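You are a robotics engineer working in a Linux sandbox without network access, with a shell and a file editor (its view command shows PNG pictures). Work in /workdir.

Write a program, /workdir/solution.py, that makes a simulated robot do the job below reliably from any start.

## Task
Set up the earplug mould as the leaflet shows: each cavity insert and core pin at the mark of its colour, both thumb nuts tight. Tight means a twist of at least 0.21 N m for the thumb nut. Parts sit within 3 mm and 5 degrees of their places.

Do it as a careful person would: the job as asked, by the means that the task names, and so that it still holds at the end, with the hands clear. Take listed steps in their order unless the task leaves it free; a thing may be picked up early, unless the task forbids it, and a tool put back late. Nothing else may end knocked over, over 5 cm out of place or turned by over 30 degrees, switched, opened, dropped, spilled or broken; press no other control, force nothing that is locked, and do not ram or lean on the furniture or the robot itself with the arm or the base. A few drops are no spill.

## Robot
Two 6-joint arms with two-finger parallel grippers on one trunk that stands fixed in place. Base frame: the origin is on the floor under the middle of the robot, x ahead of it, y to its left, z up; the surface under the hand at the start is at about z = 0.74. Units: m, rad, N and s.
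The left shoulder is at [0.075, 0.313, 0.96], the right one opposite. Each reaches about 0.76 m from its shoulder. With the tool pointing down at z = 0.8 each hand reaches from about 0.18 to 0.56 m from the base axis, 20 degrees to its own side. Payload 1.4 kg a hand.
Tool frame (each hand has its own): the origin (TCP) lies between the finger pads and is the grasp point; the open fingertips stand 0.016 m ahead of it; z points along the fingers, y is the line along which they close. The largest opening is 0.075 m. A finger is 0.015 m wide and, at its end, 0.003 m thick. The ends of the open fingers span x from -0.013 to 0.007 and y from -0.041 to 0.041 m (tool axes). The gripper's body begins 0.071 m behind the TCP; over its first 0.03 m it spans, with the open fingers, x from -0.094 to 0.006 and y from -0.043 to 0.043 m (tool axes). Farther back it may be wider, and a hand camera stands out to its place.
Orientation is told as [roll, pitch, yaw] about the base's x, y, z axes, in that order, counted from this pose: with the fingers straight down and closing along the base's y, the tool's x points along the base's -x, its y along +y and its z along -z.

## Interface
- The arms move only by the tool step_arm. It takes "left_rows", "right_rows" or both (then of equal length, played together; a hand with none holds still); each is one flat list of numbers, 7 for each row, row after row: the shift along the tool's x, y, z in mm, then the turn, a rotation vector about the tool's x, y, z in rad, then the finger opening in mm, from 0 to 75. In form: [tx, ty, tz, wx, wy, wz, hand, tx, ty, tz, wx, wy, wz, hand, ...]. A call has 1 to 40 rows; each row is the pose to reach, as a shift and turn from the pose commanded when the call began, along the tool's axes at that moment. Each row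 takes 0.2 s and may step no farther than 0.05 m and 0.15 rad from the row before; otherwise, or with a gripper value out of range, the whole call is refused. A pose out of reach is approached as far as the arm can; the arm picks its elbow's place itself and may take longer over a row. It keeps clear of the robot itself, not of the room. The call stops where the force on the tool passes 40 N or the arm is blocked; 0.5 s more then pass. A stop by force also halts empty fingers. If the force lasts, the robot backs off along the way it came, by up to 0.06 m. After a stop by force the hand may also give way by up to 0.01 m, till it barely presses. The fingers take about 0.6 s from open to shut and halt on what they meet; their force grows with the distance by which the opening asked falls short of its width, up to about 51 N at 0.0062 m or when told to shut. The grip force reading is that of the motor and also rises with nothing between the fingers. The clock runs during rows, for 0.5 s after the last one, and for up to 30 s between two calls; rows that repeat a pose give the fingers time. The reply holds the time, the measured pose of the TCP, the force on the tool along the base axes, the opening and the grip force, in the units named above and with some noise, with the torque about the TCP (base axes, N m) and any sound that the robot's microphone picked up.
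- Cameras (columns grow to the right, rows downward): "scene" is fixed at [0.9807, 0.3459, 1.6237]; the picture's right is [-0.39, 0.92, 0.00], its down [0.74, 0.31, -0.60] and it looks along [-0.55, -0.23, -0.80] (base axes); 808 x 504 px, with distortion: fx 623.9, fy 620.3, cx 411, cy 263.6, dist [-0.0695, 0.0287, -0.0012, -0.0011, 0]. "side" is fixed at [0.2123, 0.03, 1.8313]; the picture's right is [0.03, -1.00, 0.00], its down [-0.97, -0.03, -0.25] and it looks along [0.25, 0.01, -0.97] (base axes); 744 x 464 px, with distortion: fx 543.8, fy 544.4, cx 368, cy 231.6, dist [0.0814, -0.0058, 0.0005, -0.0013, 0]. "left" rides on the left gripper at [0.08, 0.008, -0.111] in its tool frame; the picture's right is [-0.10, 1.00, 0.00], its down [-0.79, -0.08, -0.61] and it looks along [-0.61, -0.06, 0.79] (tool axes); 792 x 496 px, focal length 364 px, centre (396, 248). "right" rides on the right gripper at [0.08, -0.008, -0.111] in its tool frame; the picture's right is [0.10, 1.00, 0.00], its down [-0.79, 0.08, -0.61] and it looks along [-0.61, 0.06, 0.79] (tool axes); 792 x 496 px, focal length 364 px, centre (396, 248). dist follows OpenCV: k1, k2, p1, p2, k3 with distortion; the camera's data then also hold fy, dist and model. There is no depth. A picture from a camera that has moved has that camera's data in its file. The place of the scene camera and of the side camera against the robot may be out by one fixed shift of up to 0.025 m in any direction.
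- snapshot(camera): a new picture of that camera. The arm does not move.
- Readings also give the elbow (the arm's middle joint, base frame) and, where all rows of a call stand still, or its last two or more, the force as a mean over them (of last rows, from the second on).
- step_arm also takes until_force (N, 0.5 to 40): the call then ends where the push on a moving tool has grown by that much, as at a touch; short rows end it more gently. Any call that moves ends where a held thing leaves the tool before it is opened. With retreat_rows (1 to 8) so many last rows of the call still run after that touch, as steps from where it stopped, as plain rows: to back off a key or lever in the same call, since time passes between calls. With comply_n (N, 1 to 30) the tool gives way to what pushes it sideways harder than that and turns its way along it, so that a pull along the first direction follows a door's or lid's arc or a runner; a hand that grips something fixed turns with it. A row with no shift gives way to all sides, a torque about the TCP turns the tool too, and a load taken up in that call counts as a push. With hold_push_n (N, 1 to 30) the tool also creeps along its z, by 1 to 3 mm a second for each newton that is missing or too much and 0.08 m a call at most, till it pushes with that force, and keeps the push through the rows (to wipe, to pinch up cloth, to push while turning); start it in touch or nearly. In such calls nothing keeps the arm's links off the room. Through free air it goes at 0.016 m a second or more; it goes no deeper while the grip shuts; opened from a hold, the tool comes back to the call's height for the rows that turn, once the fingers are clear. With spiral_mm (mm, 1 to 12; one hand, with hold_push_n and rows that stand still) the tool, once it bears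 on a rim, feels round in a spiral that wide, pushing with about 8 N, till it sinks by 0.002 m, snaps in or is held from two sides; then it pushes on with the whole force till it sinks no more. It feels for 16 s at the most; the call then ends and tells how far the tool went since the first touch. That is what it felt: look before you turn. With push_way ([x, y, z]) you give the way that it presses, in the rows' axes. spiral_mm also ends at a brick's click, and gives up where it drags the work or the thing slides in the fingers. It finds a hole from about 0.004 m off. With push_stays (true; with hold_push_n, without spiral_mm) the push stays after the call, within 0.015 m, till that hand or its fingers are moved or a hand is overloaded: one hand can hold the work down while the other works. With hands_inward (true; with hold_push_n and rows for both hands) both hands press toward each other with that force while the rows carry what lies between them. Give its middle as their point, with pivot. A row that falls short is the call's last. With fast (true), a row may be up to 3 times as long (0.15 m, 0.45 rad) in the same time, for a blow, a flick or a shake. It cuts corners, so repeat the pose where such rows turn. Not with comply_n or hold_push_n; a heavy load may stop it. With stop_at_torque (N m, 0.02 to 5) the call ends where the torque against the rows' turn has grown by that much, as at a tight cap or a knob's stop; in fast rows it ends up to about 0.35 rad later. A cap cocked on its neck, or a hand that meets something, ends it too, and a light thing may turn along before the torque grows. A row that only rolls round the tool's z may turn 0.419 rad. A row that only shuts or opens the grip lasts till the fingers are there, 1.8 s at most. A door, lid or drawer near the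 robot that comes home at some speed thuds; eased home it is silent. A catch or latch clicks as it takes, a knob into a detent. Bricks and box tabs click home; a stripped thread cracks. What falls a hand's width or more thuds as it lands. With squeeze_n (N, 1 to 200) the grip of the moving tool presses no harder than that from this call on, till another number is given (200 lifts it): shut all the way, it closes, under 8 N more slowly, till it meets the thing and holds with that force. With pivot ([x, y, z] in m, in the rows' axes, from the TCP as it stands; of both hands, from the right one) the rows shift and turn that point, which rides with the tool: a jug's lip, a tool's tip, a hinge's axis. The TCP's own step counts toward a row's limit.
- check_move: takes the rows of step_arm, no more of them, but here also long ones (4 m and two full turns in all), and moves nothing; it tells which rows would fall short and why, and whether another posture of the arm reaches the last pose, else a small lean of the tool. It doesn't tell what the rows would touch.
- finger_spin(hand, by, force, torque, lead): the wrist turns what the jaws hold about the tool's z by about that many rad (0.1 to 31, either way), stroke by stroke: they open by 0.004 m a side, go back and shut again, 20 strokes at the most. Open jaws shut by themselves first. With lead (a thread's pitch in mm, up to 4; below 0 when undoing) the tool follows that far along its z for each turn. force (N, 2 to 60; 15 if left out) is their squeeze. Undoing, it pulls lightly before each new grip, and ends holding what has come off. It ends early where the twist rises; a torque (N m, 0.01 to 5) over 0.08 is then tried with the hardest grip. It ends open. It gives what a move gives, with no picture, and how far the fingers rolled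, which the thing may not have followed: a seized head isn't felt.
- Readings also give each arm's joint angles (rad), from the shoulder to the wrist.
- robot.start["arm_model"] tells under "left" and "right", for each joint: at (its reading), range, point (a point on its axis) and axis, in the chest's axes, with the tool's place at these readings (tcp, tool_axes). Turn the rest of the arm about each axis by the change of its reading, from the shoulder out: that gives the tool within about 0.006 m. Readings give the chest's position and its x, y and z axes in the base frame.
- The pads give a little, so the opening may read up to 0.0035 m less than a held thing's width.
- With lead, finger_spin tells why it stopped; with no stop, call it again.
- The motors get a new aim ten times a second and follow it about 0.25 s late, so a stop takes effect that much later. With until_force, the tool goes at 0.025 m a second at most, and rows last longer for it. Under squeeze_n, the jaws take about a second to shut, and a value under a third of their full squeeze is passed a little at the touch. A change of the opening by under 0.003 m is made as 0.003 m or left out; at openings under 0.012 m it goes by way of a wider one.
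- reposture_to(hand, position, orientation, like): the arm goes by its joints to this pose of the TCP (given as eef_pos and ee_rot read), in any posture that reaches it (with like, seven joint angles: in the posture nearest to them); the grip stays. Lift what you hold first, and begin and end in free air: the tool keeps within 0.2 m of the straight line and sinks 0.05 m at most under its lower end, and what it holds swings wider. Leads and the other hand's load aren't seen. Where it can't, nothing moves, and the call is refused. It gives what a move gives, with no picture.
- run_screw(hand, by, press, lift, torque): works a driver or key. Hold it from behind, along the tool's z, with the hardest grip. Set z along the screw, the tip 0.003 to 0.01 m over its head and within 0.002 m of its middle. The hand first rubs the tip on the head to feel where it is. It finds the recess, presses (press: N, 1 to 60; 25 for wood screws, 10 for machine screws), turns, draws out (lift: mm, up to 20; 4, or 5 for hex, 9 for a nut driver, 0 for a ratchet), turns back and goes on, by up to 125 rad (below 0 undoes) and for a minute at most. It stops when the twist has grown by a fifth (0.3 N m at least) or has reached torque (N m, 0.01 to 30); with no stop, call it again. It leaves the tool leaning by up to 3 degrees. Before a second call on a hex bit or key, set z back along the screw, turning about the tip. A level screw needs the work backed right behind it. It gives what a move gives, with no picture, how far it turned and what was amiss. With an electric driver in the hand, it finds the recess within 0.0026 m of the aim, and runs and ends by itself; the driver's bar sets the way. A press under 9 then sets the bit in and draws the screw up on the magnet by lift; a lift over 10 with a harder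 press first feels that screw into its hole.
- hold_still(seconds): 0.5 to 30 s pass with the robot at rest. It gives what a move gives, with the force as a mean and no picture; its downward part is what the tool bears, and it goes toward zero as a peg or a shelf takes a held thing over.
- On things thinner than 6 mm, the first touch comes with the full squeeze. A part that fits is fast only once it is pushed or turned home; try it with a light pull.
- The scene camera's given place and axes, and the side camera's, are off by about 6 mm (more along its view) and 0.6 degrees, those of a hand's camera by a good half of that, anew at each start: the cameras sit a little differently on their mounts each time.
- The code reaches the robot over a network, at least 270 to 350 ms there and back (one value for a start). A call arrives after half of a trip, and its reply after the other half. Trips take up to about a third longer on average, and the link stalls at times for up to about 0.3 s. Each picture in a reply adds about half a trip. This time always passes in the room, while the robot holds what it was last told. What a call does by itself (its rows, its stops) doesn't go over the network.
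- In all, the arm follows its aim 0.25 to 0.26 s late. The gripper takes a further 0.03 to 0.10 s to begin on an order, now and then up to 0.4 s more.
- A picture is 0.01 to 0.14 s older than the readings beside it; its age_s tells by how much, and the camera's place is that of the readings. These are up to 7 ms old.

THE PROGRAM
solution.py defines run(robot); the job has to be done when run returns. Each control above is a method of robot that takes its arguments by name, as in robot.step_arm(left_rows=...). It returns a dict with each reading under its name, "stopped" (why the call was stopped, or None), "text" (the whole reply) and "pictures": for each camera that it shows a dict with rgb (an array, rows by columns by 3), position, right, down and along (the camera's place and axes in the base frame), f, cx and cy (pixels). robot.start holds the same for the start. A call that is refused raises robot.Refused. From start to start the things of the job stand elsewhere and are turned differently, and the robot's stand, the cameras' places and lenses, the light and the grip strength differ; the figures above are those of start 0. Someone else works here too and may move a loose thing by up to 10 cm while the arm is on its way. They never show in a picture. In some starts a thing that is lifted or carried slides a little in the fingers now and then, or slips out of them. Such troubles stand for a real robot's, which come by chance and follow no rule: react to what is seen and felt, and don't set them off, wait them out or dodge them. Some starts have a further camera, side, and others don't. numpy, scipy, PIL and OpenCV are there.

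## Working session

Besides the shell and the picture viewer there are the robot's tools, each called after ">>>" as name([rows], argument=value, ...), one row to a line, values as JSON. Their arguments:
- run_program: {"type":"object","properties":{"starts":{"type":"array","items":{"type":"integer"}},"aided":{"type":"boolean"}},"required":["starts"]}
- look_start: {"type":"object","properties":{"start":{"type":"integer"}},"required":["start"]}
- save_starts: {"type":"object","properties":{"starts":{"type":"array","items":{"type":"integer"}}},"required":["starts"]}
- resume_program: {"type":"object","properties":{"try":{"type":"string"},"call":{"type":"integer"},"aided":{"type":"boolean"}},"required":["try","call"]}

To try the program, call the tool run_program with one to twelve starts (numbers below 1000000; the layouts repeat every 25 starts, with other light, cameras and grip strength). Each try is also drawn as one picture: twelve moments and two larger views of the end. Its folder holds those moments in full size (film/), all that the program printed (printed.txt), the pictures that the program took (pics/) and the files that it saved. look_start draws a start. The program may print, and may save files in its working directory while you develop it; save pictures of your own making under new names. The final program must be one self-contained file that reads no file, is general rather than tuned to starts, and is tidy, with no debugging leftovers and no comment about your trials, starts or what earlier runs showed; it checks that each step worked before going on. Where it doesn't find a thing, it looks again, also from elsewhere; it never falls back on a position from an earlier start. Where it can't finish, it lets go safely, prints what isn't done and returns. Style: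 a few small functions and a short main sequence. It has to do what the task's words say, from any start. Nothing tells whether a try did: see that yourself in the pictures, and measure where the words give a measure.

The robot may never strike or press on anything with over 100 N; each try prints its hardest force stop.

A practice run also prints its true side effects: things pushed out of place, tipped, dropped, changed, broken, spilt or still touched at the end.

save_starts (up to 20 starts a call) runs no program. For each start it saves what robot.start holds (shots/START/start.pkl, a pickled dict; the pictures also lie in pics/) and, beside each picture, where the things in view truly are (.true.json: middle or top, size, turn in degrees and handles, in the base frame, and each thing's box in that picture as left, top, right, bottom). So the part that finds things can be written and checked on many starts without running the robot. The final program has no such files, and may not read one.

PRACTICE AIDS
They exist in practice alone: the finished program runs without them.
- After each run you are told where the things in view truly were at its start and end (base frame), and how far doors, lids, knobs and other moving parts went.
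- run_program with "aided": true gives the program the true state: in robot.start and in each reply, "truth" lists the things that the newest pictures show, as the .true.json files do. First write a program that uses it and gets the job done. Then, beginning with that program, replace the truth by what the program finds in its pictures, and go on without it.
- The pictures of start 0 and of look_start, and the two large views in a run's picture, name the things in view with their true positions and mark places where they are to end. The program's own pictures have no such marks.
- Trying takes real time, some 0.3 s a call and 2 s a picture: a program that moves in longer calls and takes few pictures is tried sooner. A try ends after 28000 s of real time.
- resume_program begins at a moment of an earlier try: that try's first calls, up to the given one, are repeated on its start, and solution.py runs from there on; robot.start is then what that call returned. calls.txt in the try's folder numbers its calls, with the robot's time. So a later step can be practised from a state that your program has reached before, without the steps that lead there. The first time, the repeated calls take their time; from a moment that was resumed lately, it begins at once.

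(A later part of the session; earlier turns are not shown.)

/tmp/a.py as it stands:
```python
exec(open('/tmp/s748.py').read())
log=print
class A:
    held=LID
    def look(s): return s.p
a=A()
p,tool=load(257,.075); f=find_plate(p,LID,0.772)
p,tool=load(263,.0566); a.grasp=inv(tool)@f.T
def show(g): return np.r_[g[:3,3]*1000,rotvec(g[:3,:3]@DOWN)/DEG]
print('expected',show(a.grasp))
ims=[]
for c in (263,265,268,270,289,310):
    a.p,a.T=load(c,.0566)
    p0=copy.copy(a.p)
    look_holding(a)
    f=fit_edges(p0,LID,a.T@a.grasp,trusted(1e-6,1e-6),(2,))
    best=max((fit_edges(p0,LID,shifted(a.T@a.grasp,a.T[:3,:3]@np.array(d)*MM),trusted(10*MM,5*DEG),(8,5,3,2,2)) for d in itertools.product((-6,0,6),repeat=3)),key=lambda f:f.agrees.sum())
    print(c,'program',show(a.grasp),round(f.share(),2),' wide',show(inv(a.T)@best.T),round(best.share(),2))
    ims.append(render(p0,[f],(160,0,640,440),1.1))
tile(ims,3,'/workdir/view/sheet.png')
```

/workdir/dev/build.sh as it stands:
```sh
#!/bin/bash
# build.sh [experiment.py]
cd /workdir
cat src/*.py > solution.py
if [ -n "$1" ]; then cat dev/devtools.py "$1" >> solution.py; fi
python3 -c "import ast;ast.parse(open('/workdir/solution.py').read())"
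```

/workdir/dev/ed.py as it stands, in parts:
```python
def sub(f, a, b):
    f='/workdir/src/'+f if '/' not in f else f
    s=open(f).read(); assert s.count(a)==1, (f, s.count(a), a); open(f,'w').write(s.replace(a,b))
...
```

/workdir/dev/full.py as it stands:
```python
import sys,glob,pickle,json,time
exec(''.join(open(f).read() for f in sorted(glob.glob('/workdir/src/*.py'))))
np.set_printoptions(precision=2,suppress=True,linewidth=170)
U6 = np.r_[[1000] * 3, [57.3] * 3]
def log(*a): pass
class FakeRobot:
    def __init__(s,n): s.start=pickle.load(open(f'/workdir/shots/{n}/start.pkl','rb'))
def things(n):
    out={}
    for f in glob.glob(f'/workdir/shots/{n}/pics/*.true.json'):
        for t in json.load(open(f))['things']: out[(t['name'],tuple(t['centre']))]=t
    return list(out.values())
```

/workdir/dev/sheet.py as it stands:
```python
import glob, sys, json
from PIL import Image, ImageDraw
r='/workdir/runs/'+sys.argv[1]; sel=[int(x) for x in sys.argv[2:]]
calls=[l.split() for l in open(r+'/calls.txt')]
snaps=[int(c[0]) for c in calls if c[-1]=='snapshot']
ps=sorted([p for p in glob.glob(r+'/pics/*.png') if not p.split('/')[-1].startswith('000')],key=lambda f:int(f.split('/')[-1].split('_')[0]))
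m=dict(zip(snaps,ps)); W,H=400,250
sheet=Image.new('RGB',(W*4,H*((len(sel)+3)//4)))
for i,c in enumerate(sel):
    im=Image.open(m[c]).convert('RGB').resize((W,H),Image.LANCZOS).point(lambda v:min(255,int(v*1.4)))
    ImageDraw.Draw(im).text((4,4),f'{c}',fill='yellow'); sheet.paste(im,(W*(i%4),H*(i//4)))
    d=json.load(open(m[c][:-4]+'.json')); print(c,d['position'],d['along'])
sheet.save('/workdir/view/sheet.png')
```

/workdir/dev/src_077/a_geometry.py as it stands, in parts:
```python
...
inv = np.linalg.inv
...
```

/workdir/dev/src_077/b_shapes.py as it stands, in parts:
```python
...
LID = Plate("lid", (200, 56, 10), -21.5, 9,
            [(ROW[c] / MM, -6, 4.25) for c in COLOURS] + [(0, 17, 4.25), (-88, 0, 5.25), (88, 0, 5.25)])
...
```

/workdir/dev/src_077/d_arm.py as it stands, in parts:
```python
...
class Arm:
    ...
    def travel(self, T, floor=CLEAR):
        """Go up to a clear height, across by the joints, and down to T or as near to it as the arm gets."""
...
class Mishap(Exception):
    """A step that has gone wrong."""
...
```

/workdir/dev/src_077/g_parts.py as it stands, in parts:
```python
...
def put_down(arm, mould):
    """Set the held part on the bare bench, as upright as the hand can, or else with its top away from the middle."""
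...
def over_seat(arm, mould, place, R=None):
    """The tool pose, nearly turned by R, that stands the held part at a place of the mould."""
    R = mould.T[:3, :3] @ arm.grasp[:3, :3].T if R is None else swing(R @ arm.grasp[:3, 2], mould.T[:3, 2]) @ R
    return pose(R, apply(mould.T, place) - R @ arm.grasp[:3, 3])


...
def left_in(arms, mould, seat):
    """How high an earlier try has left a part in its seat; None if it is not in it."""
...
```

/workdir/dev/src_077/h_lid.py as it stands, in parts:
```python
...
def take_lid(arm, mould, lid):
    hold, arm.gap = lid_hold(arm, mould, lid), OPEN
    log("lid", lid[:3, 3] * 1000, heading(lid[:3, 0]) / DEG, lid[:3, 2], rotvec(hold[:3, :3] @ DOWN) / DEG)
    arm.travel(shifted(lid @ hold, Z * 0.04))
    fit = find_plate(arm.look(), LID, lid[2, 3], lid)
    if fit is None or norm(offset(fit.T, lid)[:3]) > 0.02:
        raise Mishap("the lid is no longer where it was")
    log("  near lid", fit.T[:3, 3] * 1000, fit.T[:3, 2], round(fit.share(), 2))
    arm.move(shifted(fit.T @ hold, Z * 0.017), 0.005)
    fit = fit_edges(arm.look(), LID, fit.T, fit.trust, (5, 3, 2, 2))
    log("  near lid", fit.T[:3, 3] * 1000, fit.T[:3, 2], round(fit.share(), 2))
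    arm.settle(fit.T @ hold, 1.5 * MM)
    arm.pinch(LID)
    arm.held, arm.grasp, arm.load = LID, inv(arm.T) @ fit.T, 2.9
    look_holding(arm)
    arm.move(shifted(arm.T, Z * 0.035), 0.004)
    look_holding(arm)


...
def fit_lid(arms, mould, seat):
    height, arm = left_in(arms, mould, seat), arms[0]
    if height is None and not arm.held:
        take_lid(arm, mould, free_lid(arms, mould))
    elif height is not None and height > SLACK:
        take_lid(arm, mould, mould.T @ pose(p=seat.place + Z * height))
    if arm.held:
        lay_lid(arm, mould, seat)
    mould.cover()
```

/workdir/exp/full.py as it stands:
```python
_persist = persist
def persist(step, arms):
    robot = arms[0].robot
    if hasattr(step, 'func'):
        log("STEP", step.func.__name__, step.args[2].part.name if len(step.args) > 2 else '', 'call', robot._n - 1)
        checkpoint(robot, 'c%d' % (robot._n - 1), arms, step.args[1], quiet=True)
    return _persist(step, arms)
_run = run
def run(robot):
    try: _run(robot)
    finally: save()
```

View /workdir/view/sheet.png

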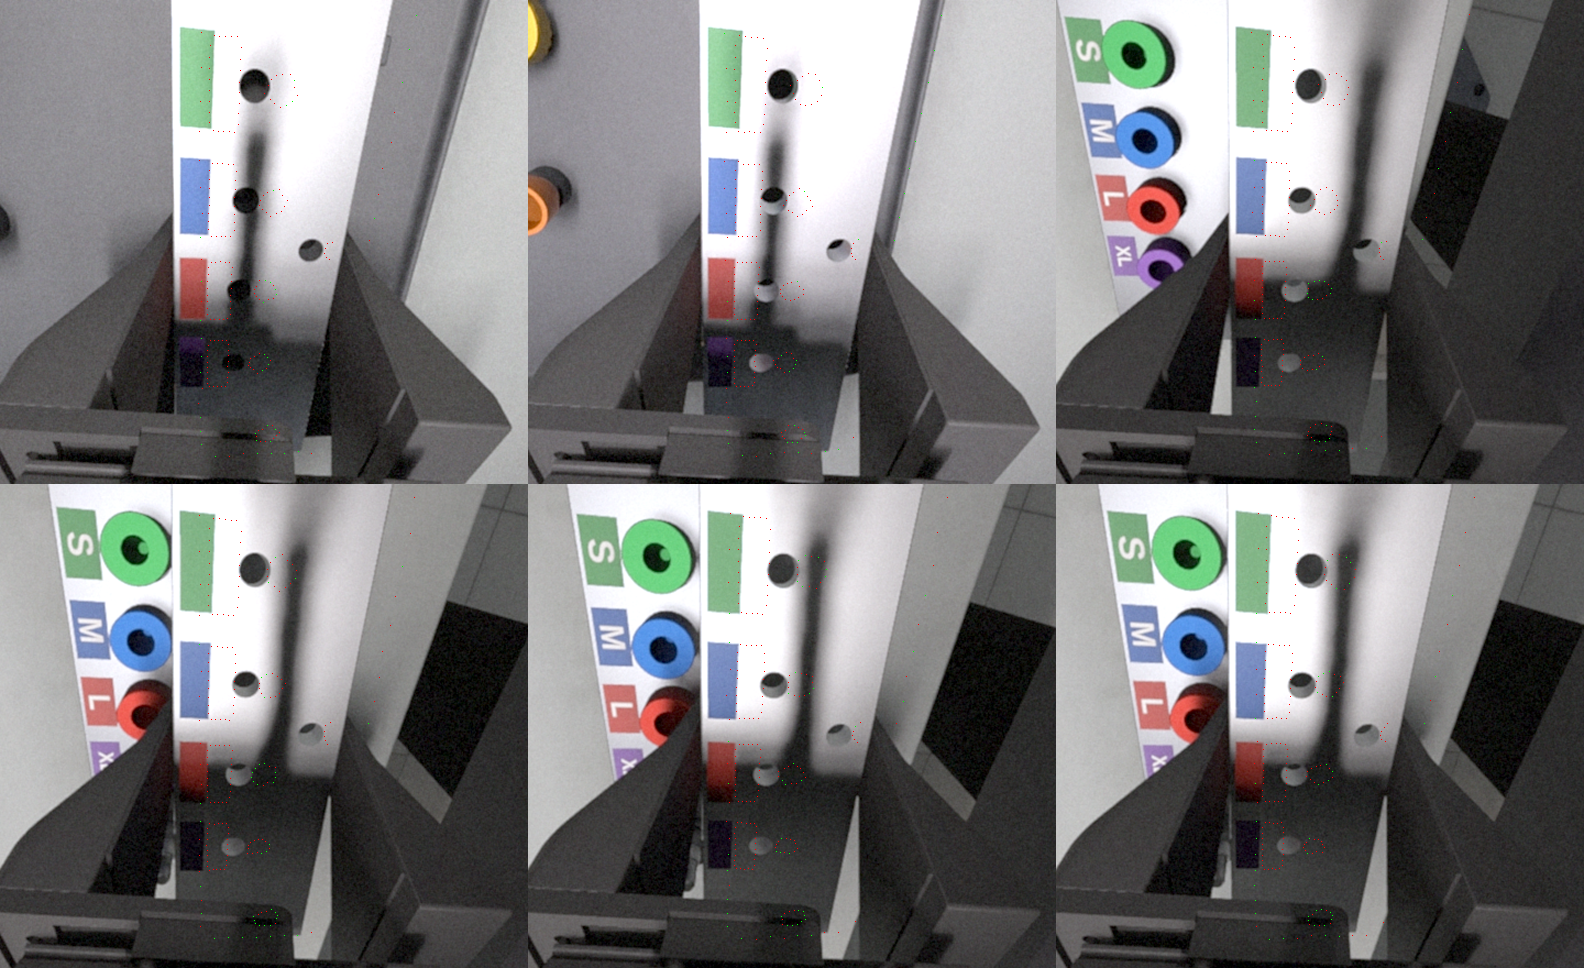

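```bash
cd /workdir; cat > /tmp/ed1.py <<'EOF'
exec(open('/workdir/dev/ed.py').read())
sub('h_lid.py', """    arm.held, arm.grasp, arm.load = LID, inv(arm.T) @ fit.T, 2.9
""", """    arm.held, arm.grasp, arm.load = LID, inv(arm.T) @ fit.T, 2.9
    arm.grasp[1, 3] = arm.grasp[1, 2] * 0.005  # the fingers have centred it
""")
sub('h_lid.py', """    height, arm = left_in(arms, mould, seat), arms[0]
    if height is None and not arm.held:
""", """    height, arm = left_in(arms, mould, seat), arms[0]
    if arm.held and seat.tries % 2:
        put_down(arm, mould)
    if height is None and not arm.held:
""")
EOF
python3 /tmp/ed1.py; sed -i "s/^print('expected'/a.grasp[1,3]=a.grasp[1,2]*0.005\nprint('expected'/" /tmp/a.py; python3 /tmp/a.py; cat src/i_nuts.py src/f_tow.py
```

```text
fingers 0.9868421052631579 [-2.452 -1.338  3.379  0.     0.    -0.   ]
expected [  3.908   0.447   1.964   5.267 -10.263  -1.231]
   held [ 0.059 -0.022 -0.248 -0.143 -0.274  1.128] 0.85
263 program [  3.968   0.425   1.716   5.229 -10.485  -0.082] 0.86  wide [  3.973   0.406   1.668   5.3   -10.338   0.002] 0.86
   loose 0.74 0.74
   loose 0.74 0.72
   held [-0.007 -0.005 -0.117 -0.009  0.183  0.105] 0.74
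265 program [  3.961   0.42    1.599   5.228 -10.297   0.015] 0.73  wide [  3.966   0.433   1.58    5.16  -10.102  -0.019] 0.74
   loose 0.62 0.61
   loose 0.62 0.61
   held [ 0.046  0.038 -0.005 -0.016  0.071  0.003] 0.62
268 program [  4.007   0.458   1.594   5.213 -10.226   0.016] 0.62  wide [ 3.96   0.428  1.79   4.517 -8.883 -0.004] 0.62
   loose 0.65 0.67
   loose 0.65 0.66
   held [ 0.001 -0.007 -0.046 -0.051  0.129  0.031] 0.65
270 program [  4.008   0.451   1.548   5.164 -10.096   0.046] 0.65  wide [  4.016   0.442   1.518   5.095 -10.041   0.058] 0.66
   loose 0.68 0.7
   loose 0.68 0.69
   held [-0.138 -0.101 -0.243 -0.102  0.452  0.172] 0.68
289 program [ 3.87   0.35   1.305  5.077 -9.636  0.206] 0.68  wide [ 3.888  0.341  1.196  4.305 -8.973  0.191] 0.69
   loose 0.65 0.69
   loose 0.65 0.69
   held [-0.025 -0.055 -0.005 -0.132  0.577  0.118] 0.65
310 program [ 3.845  0.295  1.301  4.956 -9.054  0.309] 0.65  wide [ 3.88   0.308  1.169  4.723 -8.645  0.302] 0.68


# ---------------------------------------------------------------- the thumb nuts

PITCH = 1.25 * MM
STROKE = 1.6
SPREAD = 0.056
TWIST = 0.42  # N m at the wrist, which reads up to 0.1 N m more than the nut gets
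WIND_UP = 0.085


def on_nut(arm, nut, yaw):
    """The upright tool pose that has a nut's knurl in the middle of the pads."""
    R = facing(arm.bearing(nut) + yaw)
    return pose(R, nut + Z * (0.004 + TIP) + R[:, 0] * 0.003)


def turning(arm, nut, yaw):
    """Joint angles that turn the tool about a nut to a yaw."""
    start, path = wrap(heading(-arm.T[:3, 0]) - arm.bearing(nut)), [arm.q]
    for turn in np.linspace(start, yaw, int(abs(yaw - start) / 0.13) + 2)[1:]:
        path.append(arm.solve(on_nut(arm, nut, turn), path[-1], loose=True))
    return path[1:]


def stroke(arm, nut):
    """Turn a nut on by half a turn with a light grip; False if it resists on the way."""
    arm.pinch(NUT, 25)
    for yaw in np.linspace(STROKE, -STROKE, 9)[1:]:
        aims = arm.aims(turning(arm, nut, yaw))[0]
        arm.send(aims + aims[-1:])
        twist = (aims[-1][5] - arm.q[5] - arm.lag[1, 5]) * STIFFNESS[5]
        log("   twist", round(twist, 2), round(arm.opening * 1000, 1))
        if twist > 0.22:
            return False
    return True


def tighten(arm):
    """Lean on the nut with the hardest grip; True once it has borne the twist, False if it runs on."""
    arm.relax()
    arm.pinch(NUT)
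    borne, wind_up = [], WIND_UP
    for _ in range(12):
        before = arm.q[5]
        arm.send([arm.resting() + wind_up * np.eye(6)[5]] * 3)
        twist, holds = arm.reply[arm.side + "_wrist_torque"][2], arm.q[5] - before < wind_up / 4
        log("   tighten", round((arm.q[5] - before) * 1000, 1), twist, wind_up)
        borne = borne + [twist] if holds and twist > TWIST else []
        if holds and not borne:
            wind_up += 0.005
        if len(borne) == 3:
            print(f"thumb nut tight: the wrist reads {np.mean(borne):.2f} N m")
            return True
        if twist < 0.15:
            break
    return False


def line_up(arm, nut):
    """Bring the open fingers to where they begin a stroke on a nut."""
    tool = on_nut(arm, nut, STROKE)
    if norm(offset(tool, arm.T)[:3]) > 1.5 * MM:
        arm.settle(tool, MM, 3)
    log("   line up", offset(tool, arm.T)[:3] * 1000)
    if norm(offset(tool, arm.T)[:3]) > 9 * MM:
        raise Mishap("the fingers do not get round the thumb nut")


def screw_down(arm, mould, seat, height):
    """Run a nut that stands at a height on its stud down to the lid, and tighten it."""
    arm.gap = SPREAD
    arm.travel(shifted(on_nut(arm, apply(mould.T, seat.place), STROKE), Z * 0.04))
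    for rise in (0.018, 0):
        sight_in(arm, mould, seat, [height])
        line_up(arm, apply(mould.T, seat.place + Z * (height + rise)))
    for _ in range(22):
        height += np.clip(sight_in(arm, mould, seat, [height])[0] - height, -0.7 * MM, 0.7 * MM)
        nut = apply(mould.T, seat.place + Z * height)
        line_up(arm, nut)
        if (not stroke(arm, nut) or height < MM) and tighten(arm):
            arm.let_go(SPREAD, 0.04)
            return check_seated(arm, mould, seat, 0)
        arm.relax()
        arm.grip(SPREAD)
        arm.follow(turning(arm, nut, STROKE), free=False, rest=2)
        height = max(height - PITCH / 2, 0)
    raise Mishap("the thumb nut does not come tight")


def fit_nut(arms, mould, seat):
    height = seat_part(arms, mould, seat)
    make_way(arms, arms[0])
    screw_down(arms[0], mould, seat, height)
    mould.add(NUT, seat.place)


# ---------------------------------------------------------------- drawing the bolster within reach

FRONT, ASIDE = 0.3, -0.06  # where on the bench both arms get at all of the mould
TRAIL = 0.18  # the bolster pivots so far behind the stud that is pulled
COLLAR = 0.005


def stretch(arms, T):
    """How far the arms must stretch to a bolster at T, as a share of what they can do with upright tools."""
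    def farthest(arm, points):
        return norm((apply(T, points) - arm.points[0])[:, :2], axis=1).max()

    return max(farthest(arms[0], [X * x for x in ROW.values()]) / 0.54, farthest(arms[1], STUDS) / 0.462)


def trail(T, stud, goal):
    """The poses that the bolster passes as one stud is pulled straight to a goal."""
    start = apply(T, stud)
    pivot, poses = start - np.sign(stud[0]) * T[:3, 0] * TRAIL, []
    for place in np.linspace(start, [*goal, start[2]], int(norm(goal - start[:2]) / 0.008) + 2):
        pivot = place + unit(pivot - place) * TRAIL
        R = rot(heading((place - pivot) * stud[0]) * Z)
        poses.append(pose(R, place - R @ stud))
    return poses


def free_lane(mould):
    """Where the widest lane runs between the things to either side of the bolster."""
    edges = [y for x, y, _ in mould.around if FRONT < x < 0.62] + [-1, 1]
    edges = np.sort(np.clip(edges, mould.T[1, 3] - 0.25, mould.T[1, 3] + 0.25))
    widest = np.diff(edges).argmax()
    return edges[widest:widest + 2].mean()


def next_tow(T, lane):
    """The stud to pull and its goal; the bolster is brought out and turned in stages, to keep it off the trays."""
    near, far = sorted(STUDS, key=lambda stud: apply(T, stud)[0])
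    front, back = apply(T, near), apply(T, far)
    angle = heading(back - front)
    side = 1 if angle > -8 * DEG else -1
    if front[0] > FRONT + 0.04:
        return near, np.array([FRONT - 0.01, np.clip(front[1], lane - 0.05, lane + 0.05)])
    if abs(angle) < 48 * DEG:
        if side * (lane - front[1]) < 0.06:
            return near, np.array([FRONT - 0.01, lane - side * 0.09])
        return far, np.array([FRONT, front[1] + side * 0.19])
    way = np.sign(ASIDE - T[1, 3])
    return max(STUDS, key=lambda stud: way * apply(T, stud)[1]), np.array([FRONT, ASIDE + way * 0.088])


def on_collar(T, stud, turn, lean):
    """The tool pose that holds a stud's collar, turned against the bolster by turn."""
    R = facing(heading(T[:3, 0]) + turn, lean * DEG)
    return pose(R, apply(T, stud) + Z * COLLAR - R[:, 2] * TIP)


def plan_tow(arms, poses, stud):
    start = apply(poses[0], stud)
    arms = sorted(arms, key=lambda arm: norm(start - arm.points[0]))
    for lean, arm, aside in itertools.product(range(5, 45, 5), arms, (0, 25, -25, 50, -50, 75, -75)):
        outward = unit((start - arm.points[0]) * [1, 1, 0])
        turn = heading(outward) + aside * DEG - heading(poses[0][:3, 0])
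        tools = [on_collar(T, stud, turn, lean) for T in [poses[-1], *poses[::4]]]
        if all(arm.reaches(shifted(T, 0.02 * outward), 0.06) and arm.reaches(T) for T in tools):
            return arm, turn, lean
    raise Mishap("the bolster is out of reach")


def pull(arm, mould, tools):
    """Draw the bolster through these tool poses with as much force as it needs, taking some of its weight."""
    force, grasp = 6 * unit((tools[-1] - tools[0])[:3, 3]), inv(arm.T) @ mould.T
    stages = [tools[first:first + 4] for first in range(1, len(tools), 4)]
    for index, stage in enumerate(stages + [tools[-1:]] * 6):
        arm.follow([arm.solve(T, arm.q, loose=True) for T in stage], force + 7 * Z, free=False, rest=1)
        mould.T = mould.levelled(arm.T @ grasp)
        behind = (stage[-1] - arm.T)[:3, 3] * [1, 1, 0]
        force = force + 130 * behind
        log("  tow", force, behind * 1000, (stage[-1] - arm.T)[2, 3] * 1000)
        if norm(behind) > 0.06 or norm(force) > 25 or (index >= len(stages) - 1 and behind @ unit(force) < 0.012):
            break


def tow(arms, mould, stud, goal):
    """Pull the bolster, which the second arm has just seen, over the bench by the collar of one stud."""
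    arm, turn, lean = plan_tow(arms, trail(mould.T, stud, goal), stud)
    if arm is not arms[1]:
        make_way(arms, arm)
        mould.overview(arm)
    planned = mould.T
    arm.gap = 0.042
    arm.travel(shifted(on_collar(mould.T, stud, turn, lean), Z * 0.055))
    if mould.track(arm.look()) and norm(offset(mould.T, planned)[:3]) < 0.01:
        tools = [on_collar(T, stud, turn, lean) for T in trail(mould.T, stud, goal)]
        arm.settle(tools[0], 1.5 * MM)
        arm.grip(0)
        log('collar', arm.opening)
        if abs(arm.opening - 0.02) < 0.004:
            for watcher in arms:
                watcher.watched = None
            pull(arm, mould, tools)
        arm.let_go(0.042, 0.05)


def bring_near(arms, mould):
    lane = free_lane(mould)
    log("lane", lane)
    for _ in range(8):
        make_way(arms, arms[1])
        mould.overview(arms[1])
        if stretch(arms, mould.T) < 1:
            return
        tow(arms, mould, *next_tow(mould.T, lane))
    raise Mishap("the bolster could not be drawn within reach")
```

```bash
cd /workdir; cat > exp/lidretake.py <<'EOF'
_steps = steps
def steps(arms, mould):
    return list(_steps(arms, mould))[:8]
_lay = lay_lid
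N = [0]
def lay_lid(arm, mould, seat):
    N[0] += 1
    if N[0] <= 2:
        arm.travel(over_seat(arm, mould, seat.place + [0, 0.07, 0.06]))
        raise Mishap("forced")
    log("LAY call", arm.robot._n - 1)
    return _lay(arm, mould, seat)
EOF
cat exp/full.py exp/lidretake.py > /tmp/e.py; dev/build.sh /tmp/e.py
```

```text
(no output)
```

>>> run_program(starts=[848,873,825,830,836,841], aided=true)

```text
start 848: the program ran to its end; ended at 669 s after 316 calls; force stops 0; side effects: none; picture: runs/081_start848/film.png
truly, at the start (base frame, m): mould bolster middle [0.54, 0.124, 0.773], turned 7.0 degrees; cavity insert middle [0.502, 0.281, 0.758], turned -88.0 degrees; core pin middle [0.623, 0.269, 0.764], turned -88.0 degrees; cavity insert middle [0.499, 0.377, 0.758], turned -88.0 degrees; core pin middle [0.578, 0.267, 0.764], turned -88.0 degrees; cavity insert middle [0.504, 0.233, 0.758], turned -88.0 degrees; core pin middle [0.62, 0.349, 0.764], turned -88.0 degrees; cavity insert middle [0.501, 0.329, 0.758], turned -88.0 degrees; core pin middle [0.575, 0.347, 0.764], turned -88.0 degrees; mould lid plate middle [0.617, -0.159, 0.761], turned -87.0 degrees; filling nozzle middle [0.517, -0.165, 0.76], turned -87.0 degrees; thumb nut middle [0.514, -0.105, 0.752], turned -87.0 degrees; thumb nut middle [0.528, -0.251, 0.752], turned -15.0 degrees; plate tray middle [0.567, -0.162, 0.748], turned -87.0 degrees; insert tray middle [0.557, 0.307, 0.754], turned -88.0 degrees
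truly, at the end (base frame, m): mould bolster middle [0.345, -0.058, 0.773], turned 71.0 degrees; cavity insert middle [0.332, -0.105, 0.768], turned -70.0 degrees; core pin middle [0.623, 0.269, 0.764], turned -88.0 degrees; cavity insert middle [0.342, -0.074, 0.768], turned 178.0 degrees; core pin middle [0.578, 0.267, 0.764], turned -88.0 degrees; cavity insert middle [0.353, -0.043, 0.768], turned -166.0 degrees; core pin middle [0.62, 0.349, 0.764], turned -88.0 degrees; cavity insert middle [0.362, -0.013, 0.768], turned 161.0 degrees; core pin middle [0.575, 0.347, 0.764], turned -88.0 degrees; mould lid plate middle [0.342, -0.057, 0.787], turned 72.0 degrees; filling nozzle middle [0.517, -0.165, 0.76], turned -87.0 degrees; thumb nut middle [0.514, -0.105, 0.752], turned -87.0 degrees; thumb nut middle [0.528, -0.251, 0.752], turned -15.0 degrees; insert tray middle [0.557, 0.307, 0.754], turned -88.0 degrees; plate tray middle [0.567, -0.162, 0.748], turned -87.0 degrees
trouble: forced
trouble: forced
the mould is set up

start 873: the program ran to its end; ended at 791 s after 397 calls; force stops 0; side effects: none; picture: runs/081_start873/film.png
truly, at the start (base frame, m): mould bolster middle [0.54, 0.124, 0.773], turned 7.0 degrees; cavity insert middle [0.502, 0.281, 0.758], turned -88.0 degrees; core pin middle [0.623, 0.269, 0.764], turned -88.0 degrees; cavity insert middle [0.499, 0.377, 0.758], turned -88.0 degrees; core pin middle [0.578, 0.267, 0.764], turned -88.0 degrees; cavity insert middle [0.504, 0.233, 0.758], turned -88.0 degrees; core pin middle [0.62, 0.349, 0.764], turned -88.0 degrees; cavity insert middle [0.501, 0.329, 0.758], turned -88.0 degrees; core pin middle [0.575, 0.347, 0.764], turned -88.0 degrees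; mould lid plate middle [0.617, -0.159, 0.761], turned -87.0 degrees; filling nozzle middle [0.517, -0.165, 0.76], turned -87.0 degrees; thumb nut middle [0.514, -0.105, 0.752], turned -87.0 degrees; thumb nut middle [0.528, -0.251, 0.752], turned -15.0 degrees; insert tray middle [0.557, 0.307, 0.754], turned -88.0 degrees; plate tray middle [0.567, -0.162, 0.748], turned -87.0 degrees
truly, at the end (base frame, m): mould bolster middle [0.311, -0.053, 0.773], turned 94.0 degrees; cavity insert middle [0.317, -0.101, 0.768], turned 136.0 degrees; core pin middle [0.623, 0.269, 0.764], turned -88.0 degrees; cavity insert middle [0.314, -0.069, 0.768], turned 175.0 degrees; core pin middle [0.578, 0.267, 0.764], turned -88.0 degrees; cavity insert middle [0.312, -0.037, 0.768], turned -173.0 degrees; core pin middle [0.62, 0.349, 0.764], turned -88.0 degrees; cavity insert middle [0.31, -0.005, 0.768], turned 176.0 degrees; core pin middle [0.575, 0.347, 0.764], turned -88.0 degrees; mould lid plate middle [0.653, -0.157, 0.76], turned -87.0 degrees; filling nozzle middle [0.517, -0.165, 0.76], turned -87.0 degrees; thumb nut middle [0.514, -0.105, 0.752], turned -87.0 degrees; thumb nut middle [0.528, -0.251, 0.752], turned -15.0 degrees; insert tray middle [0.557, 0.307, 0.754], turned -88.0 degrees; plate tray middle [0.567, -0.162, 0.748], turned -87.0 degrees
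trouble: the fingers missed the lid
trouble: the lid is out of reach
trouble: the lid is out of reach
trouble: the lid is out of reach
trouble: the lid is out of reach
trouble: the lid is out of reach
trouble: the lid is out of reach
trouble: the lid is out of reach
not done: lid

start 825: the program ran to its end; ended at 728 s after 338 calls; force stops 0; side effects: none; picture: runs/081_start825/film.png
truly, at the start (base frame, m): mould bolster middle [0.492, 0.081, 0.773], turned -145.0 degrees; cavity insert middle [0.457, 0.294, 0.758], turned -96.0 degrees; core pin middle [0.575, 0.266, 0.764], turned -96.0 degrees; cavity insert middle [0.467, 0.389, 0.758], turned -96.0 degrees; core pin middle [0.53, 0.271, 0.764], turned -96.0 degrees; cavity insert middle [0.452, 0.246, 0.758], turned -96.0 degrees; core pin middle [0.583, 0.346, 0.764], turned -96.0 degrees; cavity insert middle [0.462, 0.342, 0.758], turned -96.0 degrees; core pin middle [0.538, 0.35, 0.764], turned -96.0 degrees; mould lid plate middle [0.566, -0.146, 0.761], turned -92.0 degrees; filling nozzle middle [0.466, -0.143, 0.76], turned -92.0 degrees; thumb nut middle [0.468, -0.083, 0.752], turned -92.0 degrees; thumb nut middle [0.463, -0.23, 0.752], turned -58.0 degrees; insert tray middle [0.514, 0.312, 0.754], turned -96.0 degrees
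truly, at the end (base frame, m): mould bolster middle [0.272, -0.053, 0.773], turned -88.0 degrees; cavity insert middle [0.268, -0.006, 0.768], turned 171.0 degrees; core pin middle [0.575, 0.266, 0.764], turned -96.0 degrees; cavity insert middle [0.269, -0.038, 0.768], turned -166.0 degrees; core pin middle [0.53, 0.271, 0.764], turned -96.0 degrees; cavity insert middle [0.27, -0.07, 0.768], turned 162.0 degrees; core pin middle [0.583, 0.346, 0.764], turned -96.0 degrees; cavity insert middle [0.271, -0.102, 0.768], turned 123.0 degrees; core pin middle [0.538, 0.35, 0.764], turned -96.0 degrees; mould lid plate middle [0.276, -0.053, 0.787], turned -88.0 degrees; filling nozzle middle [0.466, -0.143, 0.76], turned -92.0 degrees; thumb nut middle [0.468, -0.083, 0.752], turned -92.0 degrees; thumb nut middle [0.463, -0.23, 0.752], turned -58.0 degrees; insert tray middle [0.514, 0.312, 0.754], turned -96.0 degrees; plate tray middle [0.516, -0.144, 0.748], turned -92.0 degrees
trouble: forced
trouble: forced
the mould is set up

start 830: the program ran to its end; ended at 791 s after 370 calls; force stops 0; side effects: none; picture: runs/081_start830/film.png
truly, at the start (base frame, m): mould bolster middle [0.499, -0.023, 0.773], turned 4.0 degrees; cavity insert middle [0.464, 0.183, 0.758], turned -89.0 degrees; core pin middle [0.584, 0.17, 0.764], turned -89.0 degrees; cavity insert middle [0.461, 0.278, 0.758], turned -89.0 degrees; core pin middle [0.539, 0.168, 0.764], turned -89.0 degrees; cavity insert middle [0.465, 0.135, 0.758], turned -89.0 degrees; core pin middle [0.582, 0.249, 0.764], turned -89.0 degrees; cavity insert middle [0.462, 0.231, 0.758], turned -89.0 degrees; core pin middle [0.537, 0.248, 0.764], turned -89.0 degrees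; mould lid plate middle [0.556, -0.252, 0.761], turned -80.0 degrees; filling nozzle middle [0.457, -0.269, 0.76], turned -80.0 degrees; thumb nut middle [0.447, -0.21, 0.752], turned -80.0 degrees; thumb nut middle [0.468, -0.328, 0.752], turned -80.0 degrees; plate tray middle [0.507, -0.26, 0.748], turned -80.0 degrees; insert tray middle [0.518, 0.208, 0.754], turned -89.0 degrees
truly, at the end (base frame, m): mould bolster middle [0.291, -0.031, 0.773], turned 87.0 degrees; cavity insert middle [0.291, -0.079, 0.768], turned -90.0 degrees; core pin middle [0.584, 0.17, 0.764], turned -89.0 degrees; cavity insert middle [0.292, -0.048, 0.768], turned -41.0 degrees; core pin middle [0.539, 0.168, 0.764], turned -89.0 degrees; cavity insert middle [0.294, -0.015, 0.768], turned -129.0 degrees; core pin middle [0.582, 0.249, 0.764], turned -89.0 degrees; cavity insert middle [0.296, 0.016, 0.768], turned 151.0 degrees; core pin middle [0.537, 0.248, 0.764], turned -89.0 degrees; mould lid plate middle [0.287, -0.031, 0.787], turned 87.0 degrees; filling nozzle middle [0.457, -0.269, 0.76], turned -80.0 degrees; thumb nut middle [0.447, -0.21, 0.752], turned -80.0 degrees; thumb nut middle [0.468, -0.328, 0.752], turned -80.0 degrees; plate tray middle [0.507, -0.26, 0.748], turned -80.0 degrees; insert tray middle [0.518, 0.208, 0.754], turned -89.0 degrees
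trouble: the right arm fell short
trouble: the purple insert is not to be seen within reach
trouble: forced
trouble: forced
the mould is set up

start 836: the program ran to its end; ended at 722 s after 346 calls; force stops 0; side effects: none; picture: runs/081_start836/film.png
truly, at the start (base frame, m): mould bolster middle [0.56, 0.091, 0.773], turned -174.0 degrees; cavity insert middle [0.453, 0.268, 0.758], turned -91.0 degrees; core pin middle [0.572, 0.25, 0.764], turned -91.0 degrees; cavity insert middle [0.455, 0.364, 0.758], turned -91.0 degrees; core pin middle [0.527, 0.251, 0.764], turned -91.0 degrees; cavity insert middle [0.452, 0.221, 0.758], turned -91.0 degrees; core pin middle [0.574, 0.33, 0.764], turned -91.0 degrees; cavity insert middle [0.454, 0.316, 0.758], turned -91.0 degrees; core pin middle [0.529, 0.331, 0.764], turned -91.0 degrees; mould lid plate middle [0.55, -0.217, 0.761], turned -94.0 degrees; filling nozzle middle [0.45, -0.21, 0.76], turned -94.0 degrees; thumb nut middle [0.454, -0.15, 0.752], turned -94.0 degrees; thumb nut middle [0.421, -0.255, 0.752], turned -155.0 degrees; plate tray middle [0.5, -0.213, 0.748], turned -94.0 degrees; insert tray middle [0.508, 0.291, 0.754], turned -91.0 degrees
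truly, at the end (base frame, m): mould bolster middle [0.304, -0.048, 0.773], turned -84.0 degrees; cavity insert middle [0.298, -0.001, 0.768], turned -171.0 degrees; core pin middle [0.572, 0.25, 0.764], turned -91.0 degrees; cavity insert middle [0.301, -0.032, 0.768], turned 164.0 degrees; core pin middle [0.527, 0.251, 0.764], turned -91.0 degrees; cavity insert middle [0.304, -0.064, 0.768], turned -136.0 degrees; core pin middle [0.574, 0.33, 0.764], turned -91.0 degrees; cavity insert middle [0.308, -0.096, 0.768], turned -142.0 degrees; core pin middle [0.529, 0.331, 0.764], turned -91.0 degrees; mould lid plate middle [0.309, -0.048, 0.787], turned -84.0 degrees; filling nozzle middle [0.45, -0.21, 0.76], turned -94.0 degrees; thumb nut middle [0.454, -0.15, 0.752], turned -94.0 degrees; thumb nut middle [0.421, -0.255, 0.752], turned -155.0 degrees; insert tray middle [0.508, 0.291, 0.754], turned -91.0 degrees; plate tray middle [0.5, -0.213, 0.748], turned -94.0 degrees
trouble: forced
trouble: forced
the mould is set up

start 841: the program ran to its end; ended at 711 s after 330 calls; force stops 0; side effects: none; picture: runs/081_start841/film.png
truly, at the start (base frame, m): mould bolster middle [0.547, 0.083, 0.773], turned -60.0 degrees; cavity insert middle [0.449, 0.312, 0.758], turned -93.0 degrees; core pin middle [0.567, 0.289, 0.764], turned -93.0 degrees; cavity insert middle [0.454, 0.407, 0.758], turned -93.0 degrees; core pin middle [0.523, 0.291, 0.764], turned -93.0 degrees; cavity insert middle [0.446, 0.264, 0.758], turned -93.0 degrees; core pin middle [0.572, 0.369, 0.764], turned -93.0 degrees; cavity insert middle [0.451, 0.359, 0.758], turned -93.0 degrees; core pin middle [0.527, 0.371, 0.764], turned -93.0 degrees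; mould lid plate middle [0.57, -0.165, 0.761], turned -90.0 degrees; filling nozzle middle [0.47, -0.165, 0.76], turned -90.0 degrees; thumb nut middle [0.47, -0.105, 0.752], turned -90.0 degrees; thumb nut middle [0.451, -0.322, 0.748], turned -14.0 degrees; plate tray middle [0.52, -0.165, 0.748], turned -90.0 degrees; insert tray middle [0.505, 0.332, 0.754], turned -93.0 degrees
truly, at the end (base frame, m): mould bolster middle [0.292, -0.046, 0.773], turned -83.0 degrees; cavity insert middle [0.285, 0.001, 0.768], turned -180.0 degrees; core pin middle [0.567, 0.289, 0.764], turned -93.0 degrees; cavity insert middle [0.288, -0.03, 0.768], turned -164.0 degrees; core pin middle [0.523, 0.291, 0.764], turned -93.0 degrees; cavity insert middle [0.293, -0.062, 0.768], turned -136.0 degrees; core pin middle [0.572, 0.369, 0.764], turned -93.0 degrees; cavity insert middle [0.297, -0.094, 0.768], turned -162.0 degrees; core pin middle [0.527, 0.371, 0.764], turned -93.0 degrees; mould lid plate middle [0.296, -0.046, 0.787], turned -83.0 degrees; filling nozzle middle [0.47, -0.165, 0.76], turned -90.0 degrees; thumb nut middle [0.47, -0.105, 0.752], turned -90.0 degrees; thumb nut middle [0.451, -0.322, 0.748], turned -14.0 degrees; insert tray middle [0.505, 0.332, 0.754], turned -93.0 degrees; plate tray middle [0.52, -0.165, 0.748], turned -90.0 degrees
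trouble: forced
trouble: forced
the mould is set up
```

```bash
cd /workdir; cp dev/final_077.py solution.py; awk '/STEP fit_lid/{f=1} f' runs/081_start873/log.txt | grep -v "learn\|narrow" | cut -c1-230 | head -24; awk '/STEP fit_lid/{f=1} f' runs/081_start848/log.txt | grep -v "learn\|narrow" | cut -c1-230 | head -12; grep -h "lid \[" runs/08[01]_start8*/log.txt runs/080_start7*/log.txt | grep -v "near\|SEEK" | head -30; c=$(grep "STEP fit_lid" runs/081_start873/log.txt | awk '{print $NF}'); python3 dev/sheet.py 081_start873 $(awk -v c=$c '$1>c && $4=="snapshot"{print $1}' runs/081_start873/calls.txt | head -8); awk -v c=$c '$1>c && $1<c+28{printf "%s:%s:%s ", $1,$2,substr($4,1,4)}' runs/081_start873/calls.txt
```

```text
[83] STEP fit_lid lid call 253
[85] lid [ 607.12 -159.3   764.28] -87.2791614046358 [-0.02  0.01  1.  ] [9. 0. 0.]
[86]   near lid [ 608.21 -157.24  764.26] [ 0.02 -0.01  1.  ] 0.98
[87]   near lid [ 608.45 -157.12  763.62] [ 0.01 -0.01  1.  ] 1.0
[87]   gripped 0.0
[87] TROUBLE the fingers missed the lid
[90]    track [ 0.39  0.03  0.05 -0.    0.02 -0.13] 0.0 20
[90]  seated [-0.14  0.24]
[92] TROUBLE the lid is out of reach
[95]    track [-0.44 -0.05  0.   -0.05  0.02 -0.03] 0.0 20
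[95]  seated [-0.22  0.4 ]
[97] TROUBLE the lid is out of reach
[100]    track [ 0.33  0.08  0.08  0.02  0.02 -0.06] 0.0 22
[100]  seated [8.39 0.18]
[102] TROUBLE the lid is out of reach
[105]    track [ 0.09  0.   -0.01 -0.04  0.02 -0.03] 1.0 51
[105]  seated [0.74 0.23]
[107] TROUBLE the lid is out of reach
[110]    track [ 0.28  0.06  0.15 -0.    0.06  0.  ] 0.0 23
[110]  seated [12.28  0.18]
[112] TROUBLE the lid is out of reach
[115]    track [ 0.04  0.29  0.06 -0.06 -0.   -0.  ] 1.0 64
[115]  seated [6.07 0.27]
[117] TROUBLE the lid is out of reach
[77] STEP fit_lid lid call 229
[80] lid [ 608.83 -158.65  764.85] -87.05034479248509 [0. 0. 1.] [9. 0. 0.]
[81]   near lid [ 611.66 -156.83  767.53] [ 0. -0.  1.] 1.0
[82]   near lid [ 611.3  -156.74  765.42] [-0.03 -0.01  1.  ] 0.24
[82]   gripped 0.0566
[83]    held [-0.24  0.27  0.05  1.01 -0.22 -0.09] 0.98
[84]    held [-0.02 -0.03  0.18  0.61 -0.07 -0.01] 0.92
[84] TROUBLE forced
[84] TROUBLE forced
[85]    loose 0.7 0.71
[85]    loose 0.7 0.71
[85]    held [ 0.01 -0.05  0.08  0.29 -0.02 -0.01] 0.7
[83] lid [ 607.11 -161.4   764.69] -88.06118070083112 [-0.04  0.02  1.  ] [ 5.98  9.99 -0.52]
[82] lid [ 588.15 -150.9   765.17] -92.53589089048077 [-0.    0.01  1.  ] [ 31.03  -9.22 176.01]
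[93] lid [ 295.24 -336.56  751.14] 90.99850112657438 [0.01 0.01 1.  ] [  0.   0. 180.]
[101] lid [ 565.48 -256.97  764.11] -80.14963204384618 [-0.    0.01  1.  ] [0. 0. 0.]
[112] lid [ 296.24 -329.98  749.53] -90.07815626793682 [0.01 0.01 1.  ] [0. 0. 0.]
[83] lid [ 537.57 -226.76  763.63] -94.48570977321508 [0.01 0.02 1.  ] [  0.   0. 180.]
[94] lid [ 303.94 -330.6   751.49] 90.1055806279819 [0.01 0.01 1.  ] [  0.   0. 180.]
[83] lid [ 567.82 -176.22  763.68] -90.69434492008229 [0.01 0.02 1.  ] [ 31.26  -0.   177.27]
[94] lid [ 300.87 -337.14  750.92] 89.82946556747056 [0.02 0.01 1.  ] [  0.   0. 180.]
[80] lid [ 608.83 -158.65  764.85] -87.05034479248509 [0. 0. 1.] [9. 0. 0.]
[91] lid [ 303.17 -329.9   752.37] 89.62886734978028 [0.02 0.01 1.  ] [0. 0. 0.]
[85] lid [ 607.12 -159.3   764.28] -87.2791614046358 [-0.02  0.01  1.  ] [9. 0. 0.]
[84] lid [ 607.78 -161.39  763.92] -87.54566854244942 [0.03 0.01 1.  ] [ 8.98  9.98 -0.79]
[82] lid [ 606.71 -158.59  765.45] -87.23703904535489 [-0.02  0.01  1.  ] [9. 0. 0.]
[83] lid [ 606.67 -161.51  765.49] -87.65876400701386 [-0.02  0.02  1.  ] [ 5.98  9.99 -0.52]
256 [0.2303, -0.1467, 0.9826] [0.5, 0.5872, -0.6365]
258 [0.2758, -0.2791, 1.0655] [0.6981, 0.1945, -0.6891]
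260 [0.5731, -0.0762, 0.9063] [0.2576, -0.6141, -0.7461]
262 [0.5802, -0.0804, 0.9024] [0.2636, -0.5918, -0.7618]
278 [0.2269, -0.1418, 0.9929] [0.479, 0.6156, -0.6257]
280 [0.229, -0.1361, 0.947] [0.4775, 0.6079, -0.6344]
281 [0.229, -0.1362, 0.9469] [0.4773, 0.6077, -0.6346]
283 [0.2321, -0.1383, 0.9871] [0.4913, 0.6163, -0.6155]
254:529.5:step 255:535.0:step 256:535.3:snap 257:539.7:step 258:540.0:snap 259:546.3:step 260:546.7:snap 261:548.9:step 262:549.2:snap 263:551.5:step 264:553.1:step 265:554.7:step 266:556.5:step 267:558.5:step 268:560.4:step 269:561.8:step 270:563.2:step 271:564.8:step 272:565.8:repo 273:567.2:step 274:568.6:step 275:571.1:step 276:572.1:repo 277:578.0:step 278:578.3:snap 279:581.2:step 280:581.5:snap 
```

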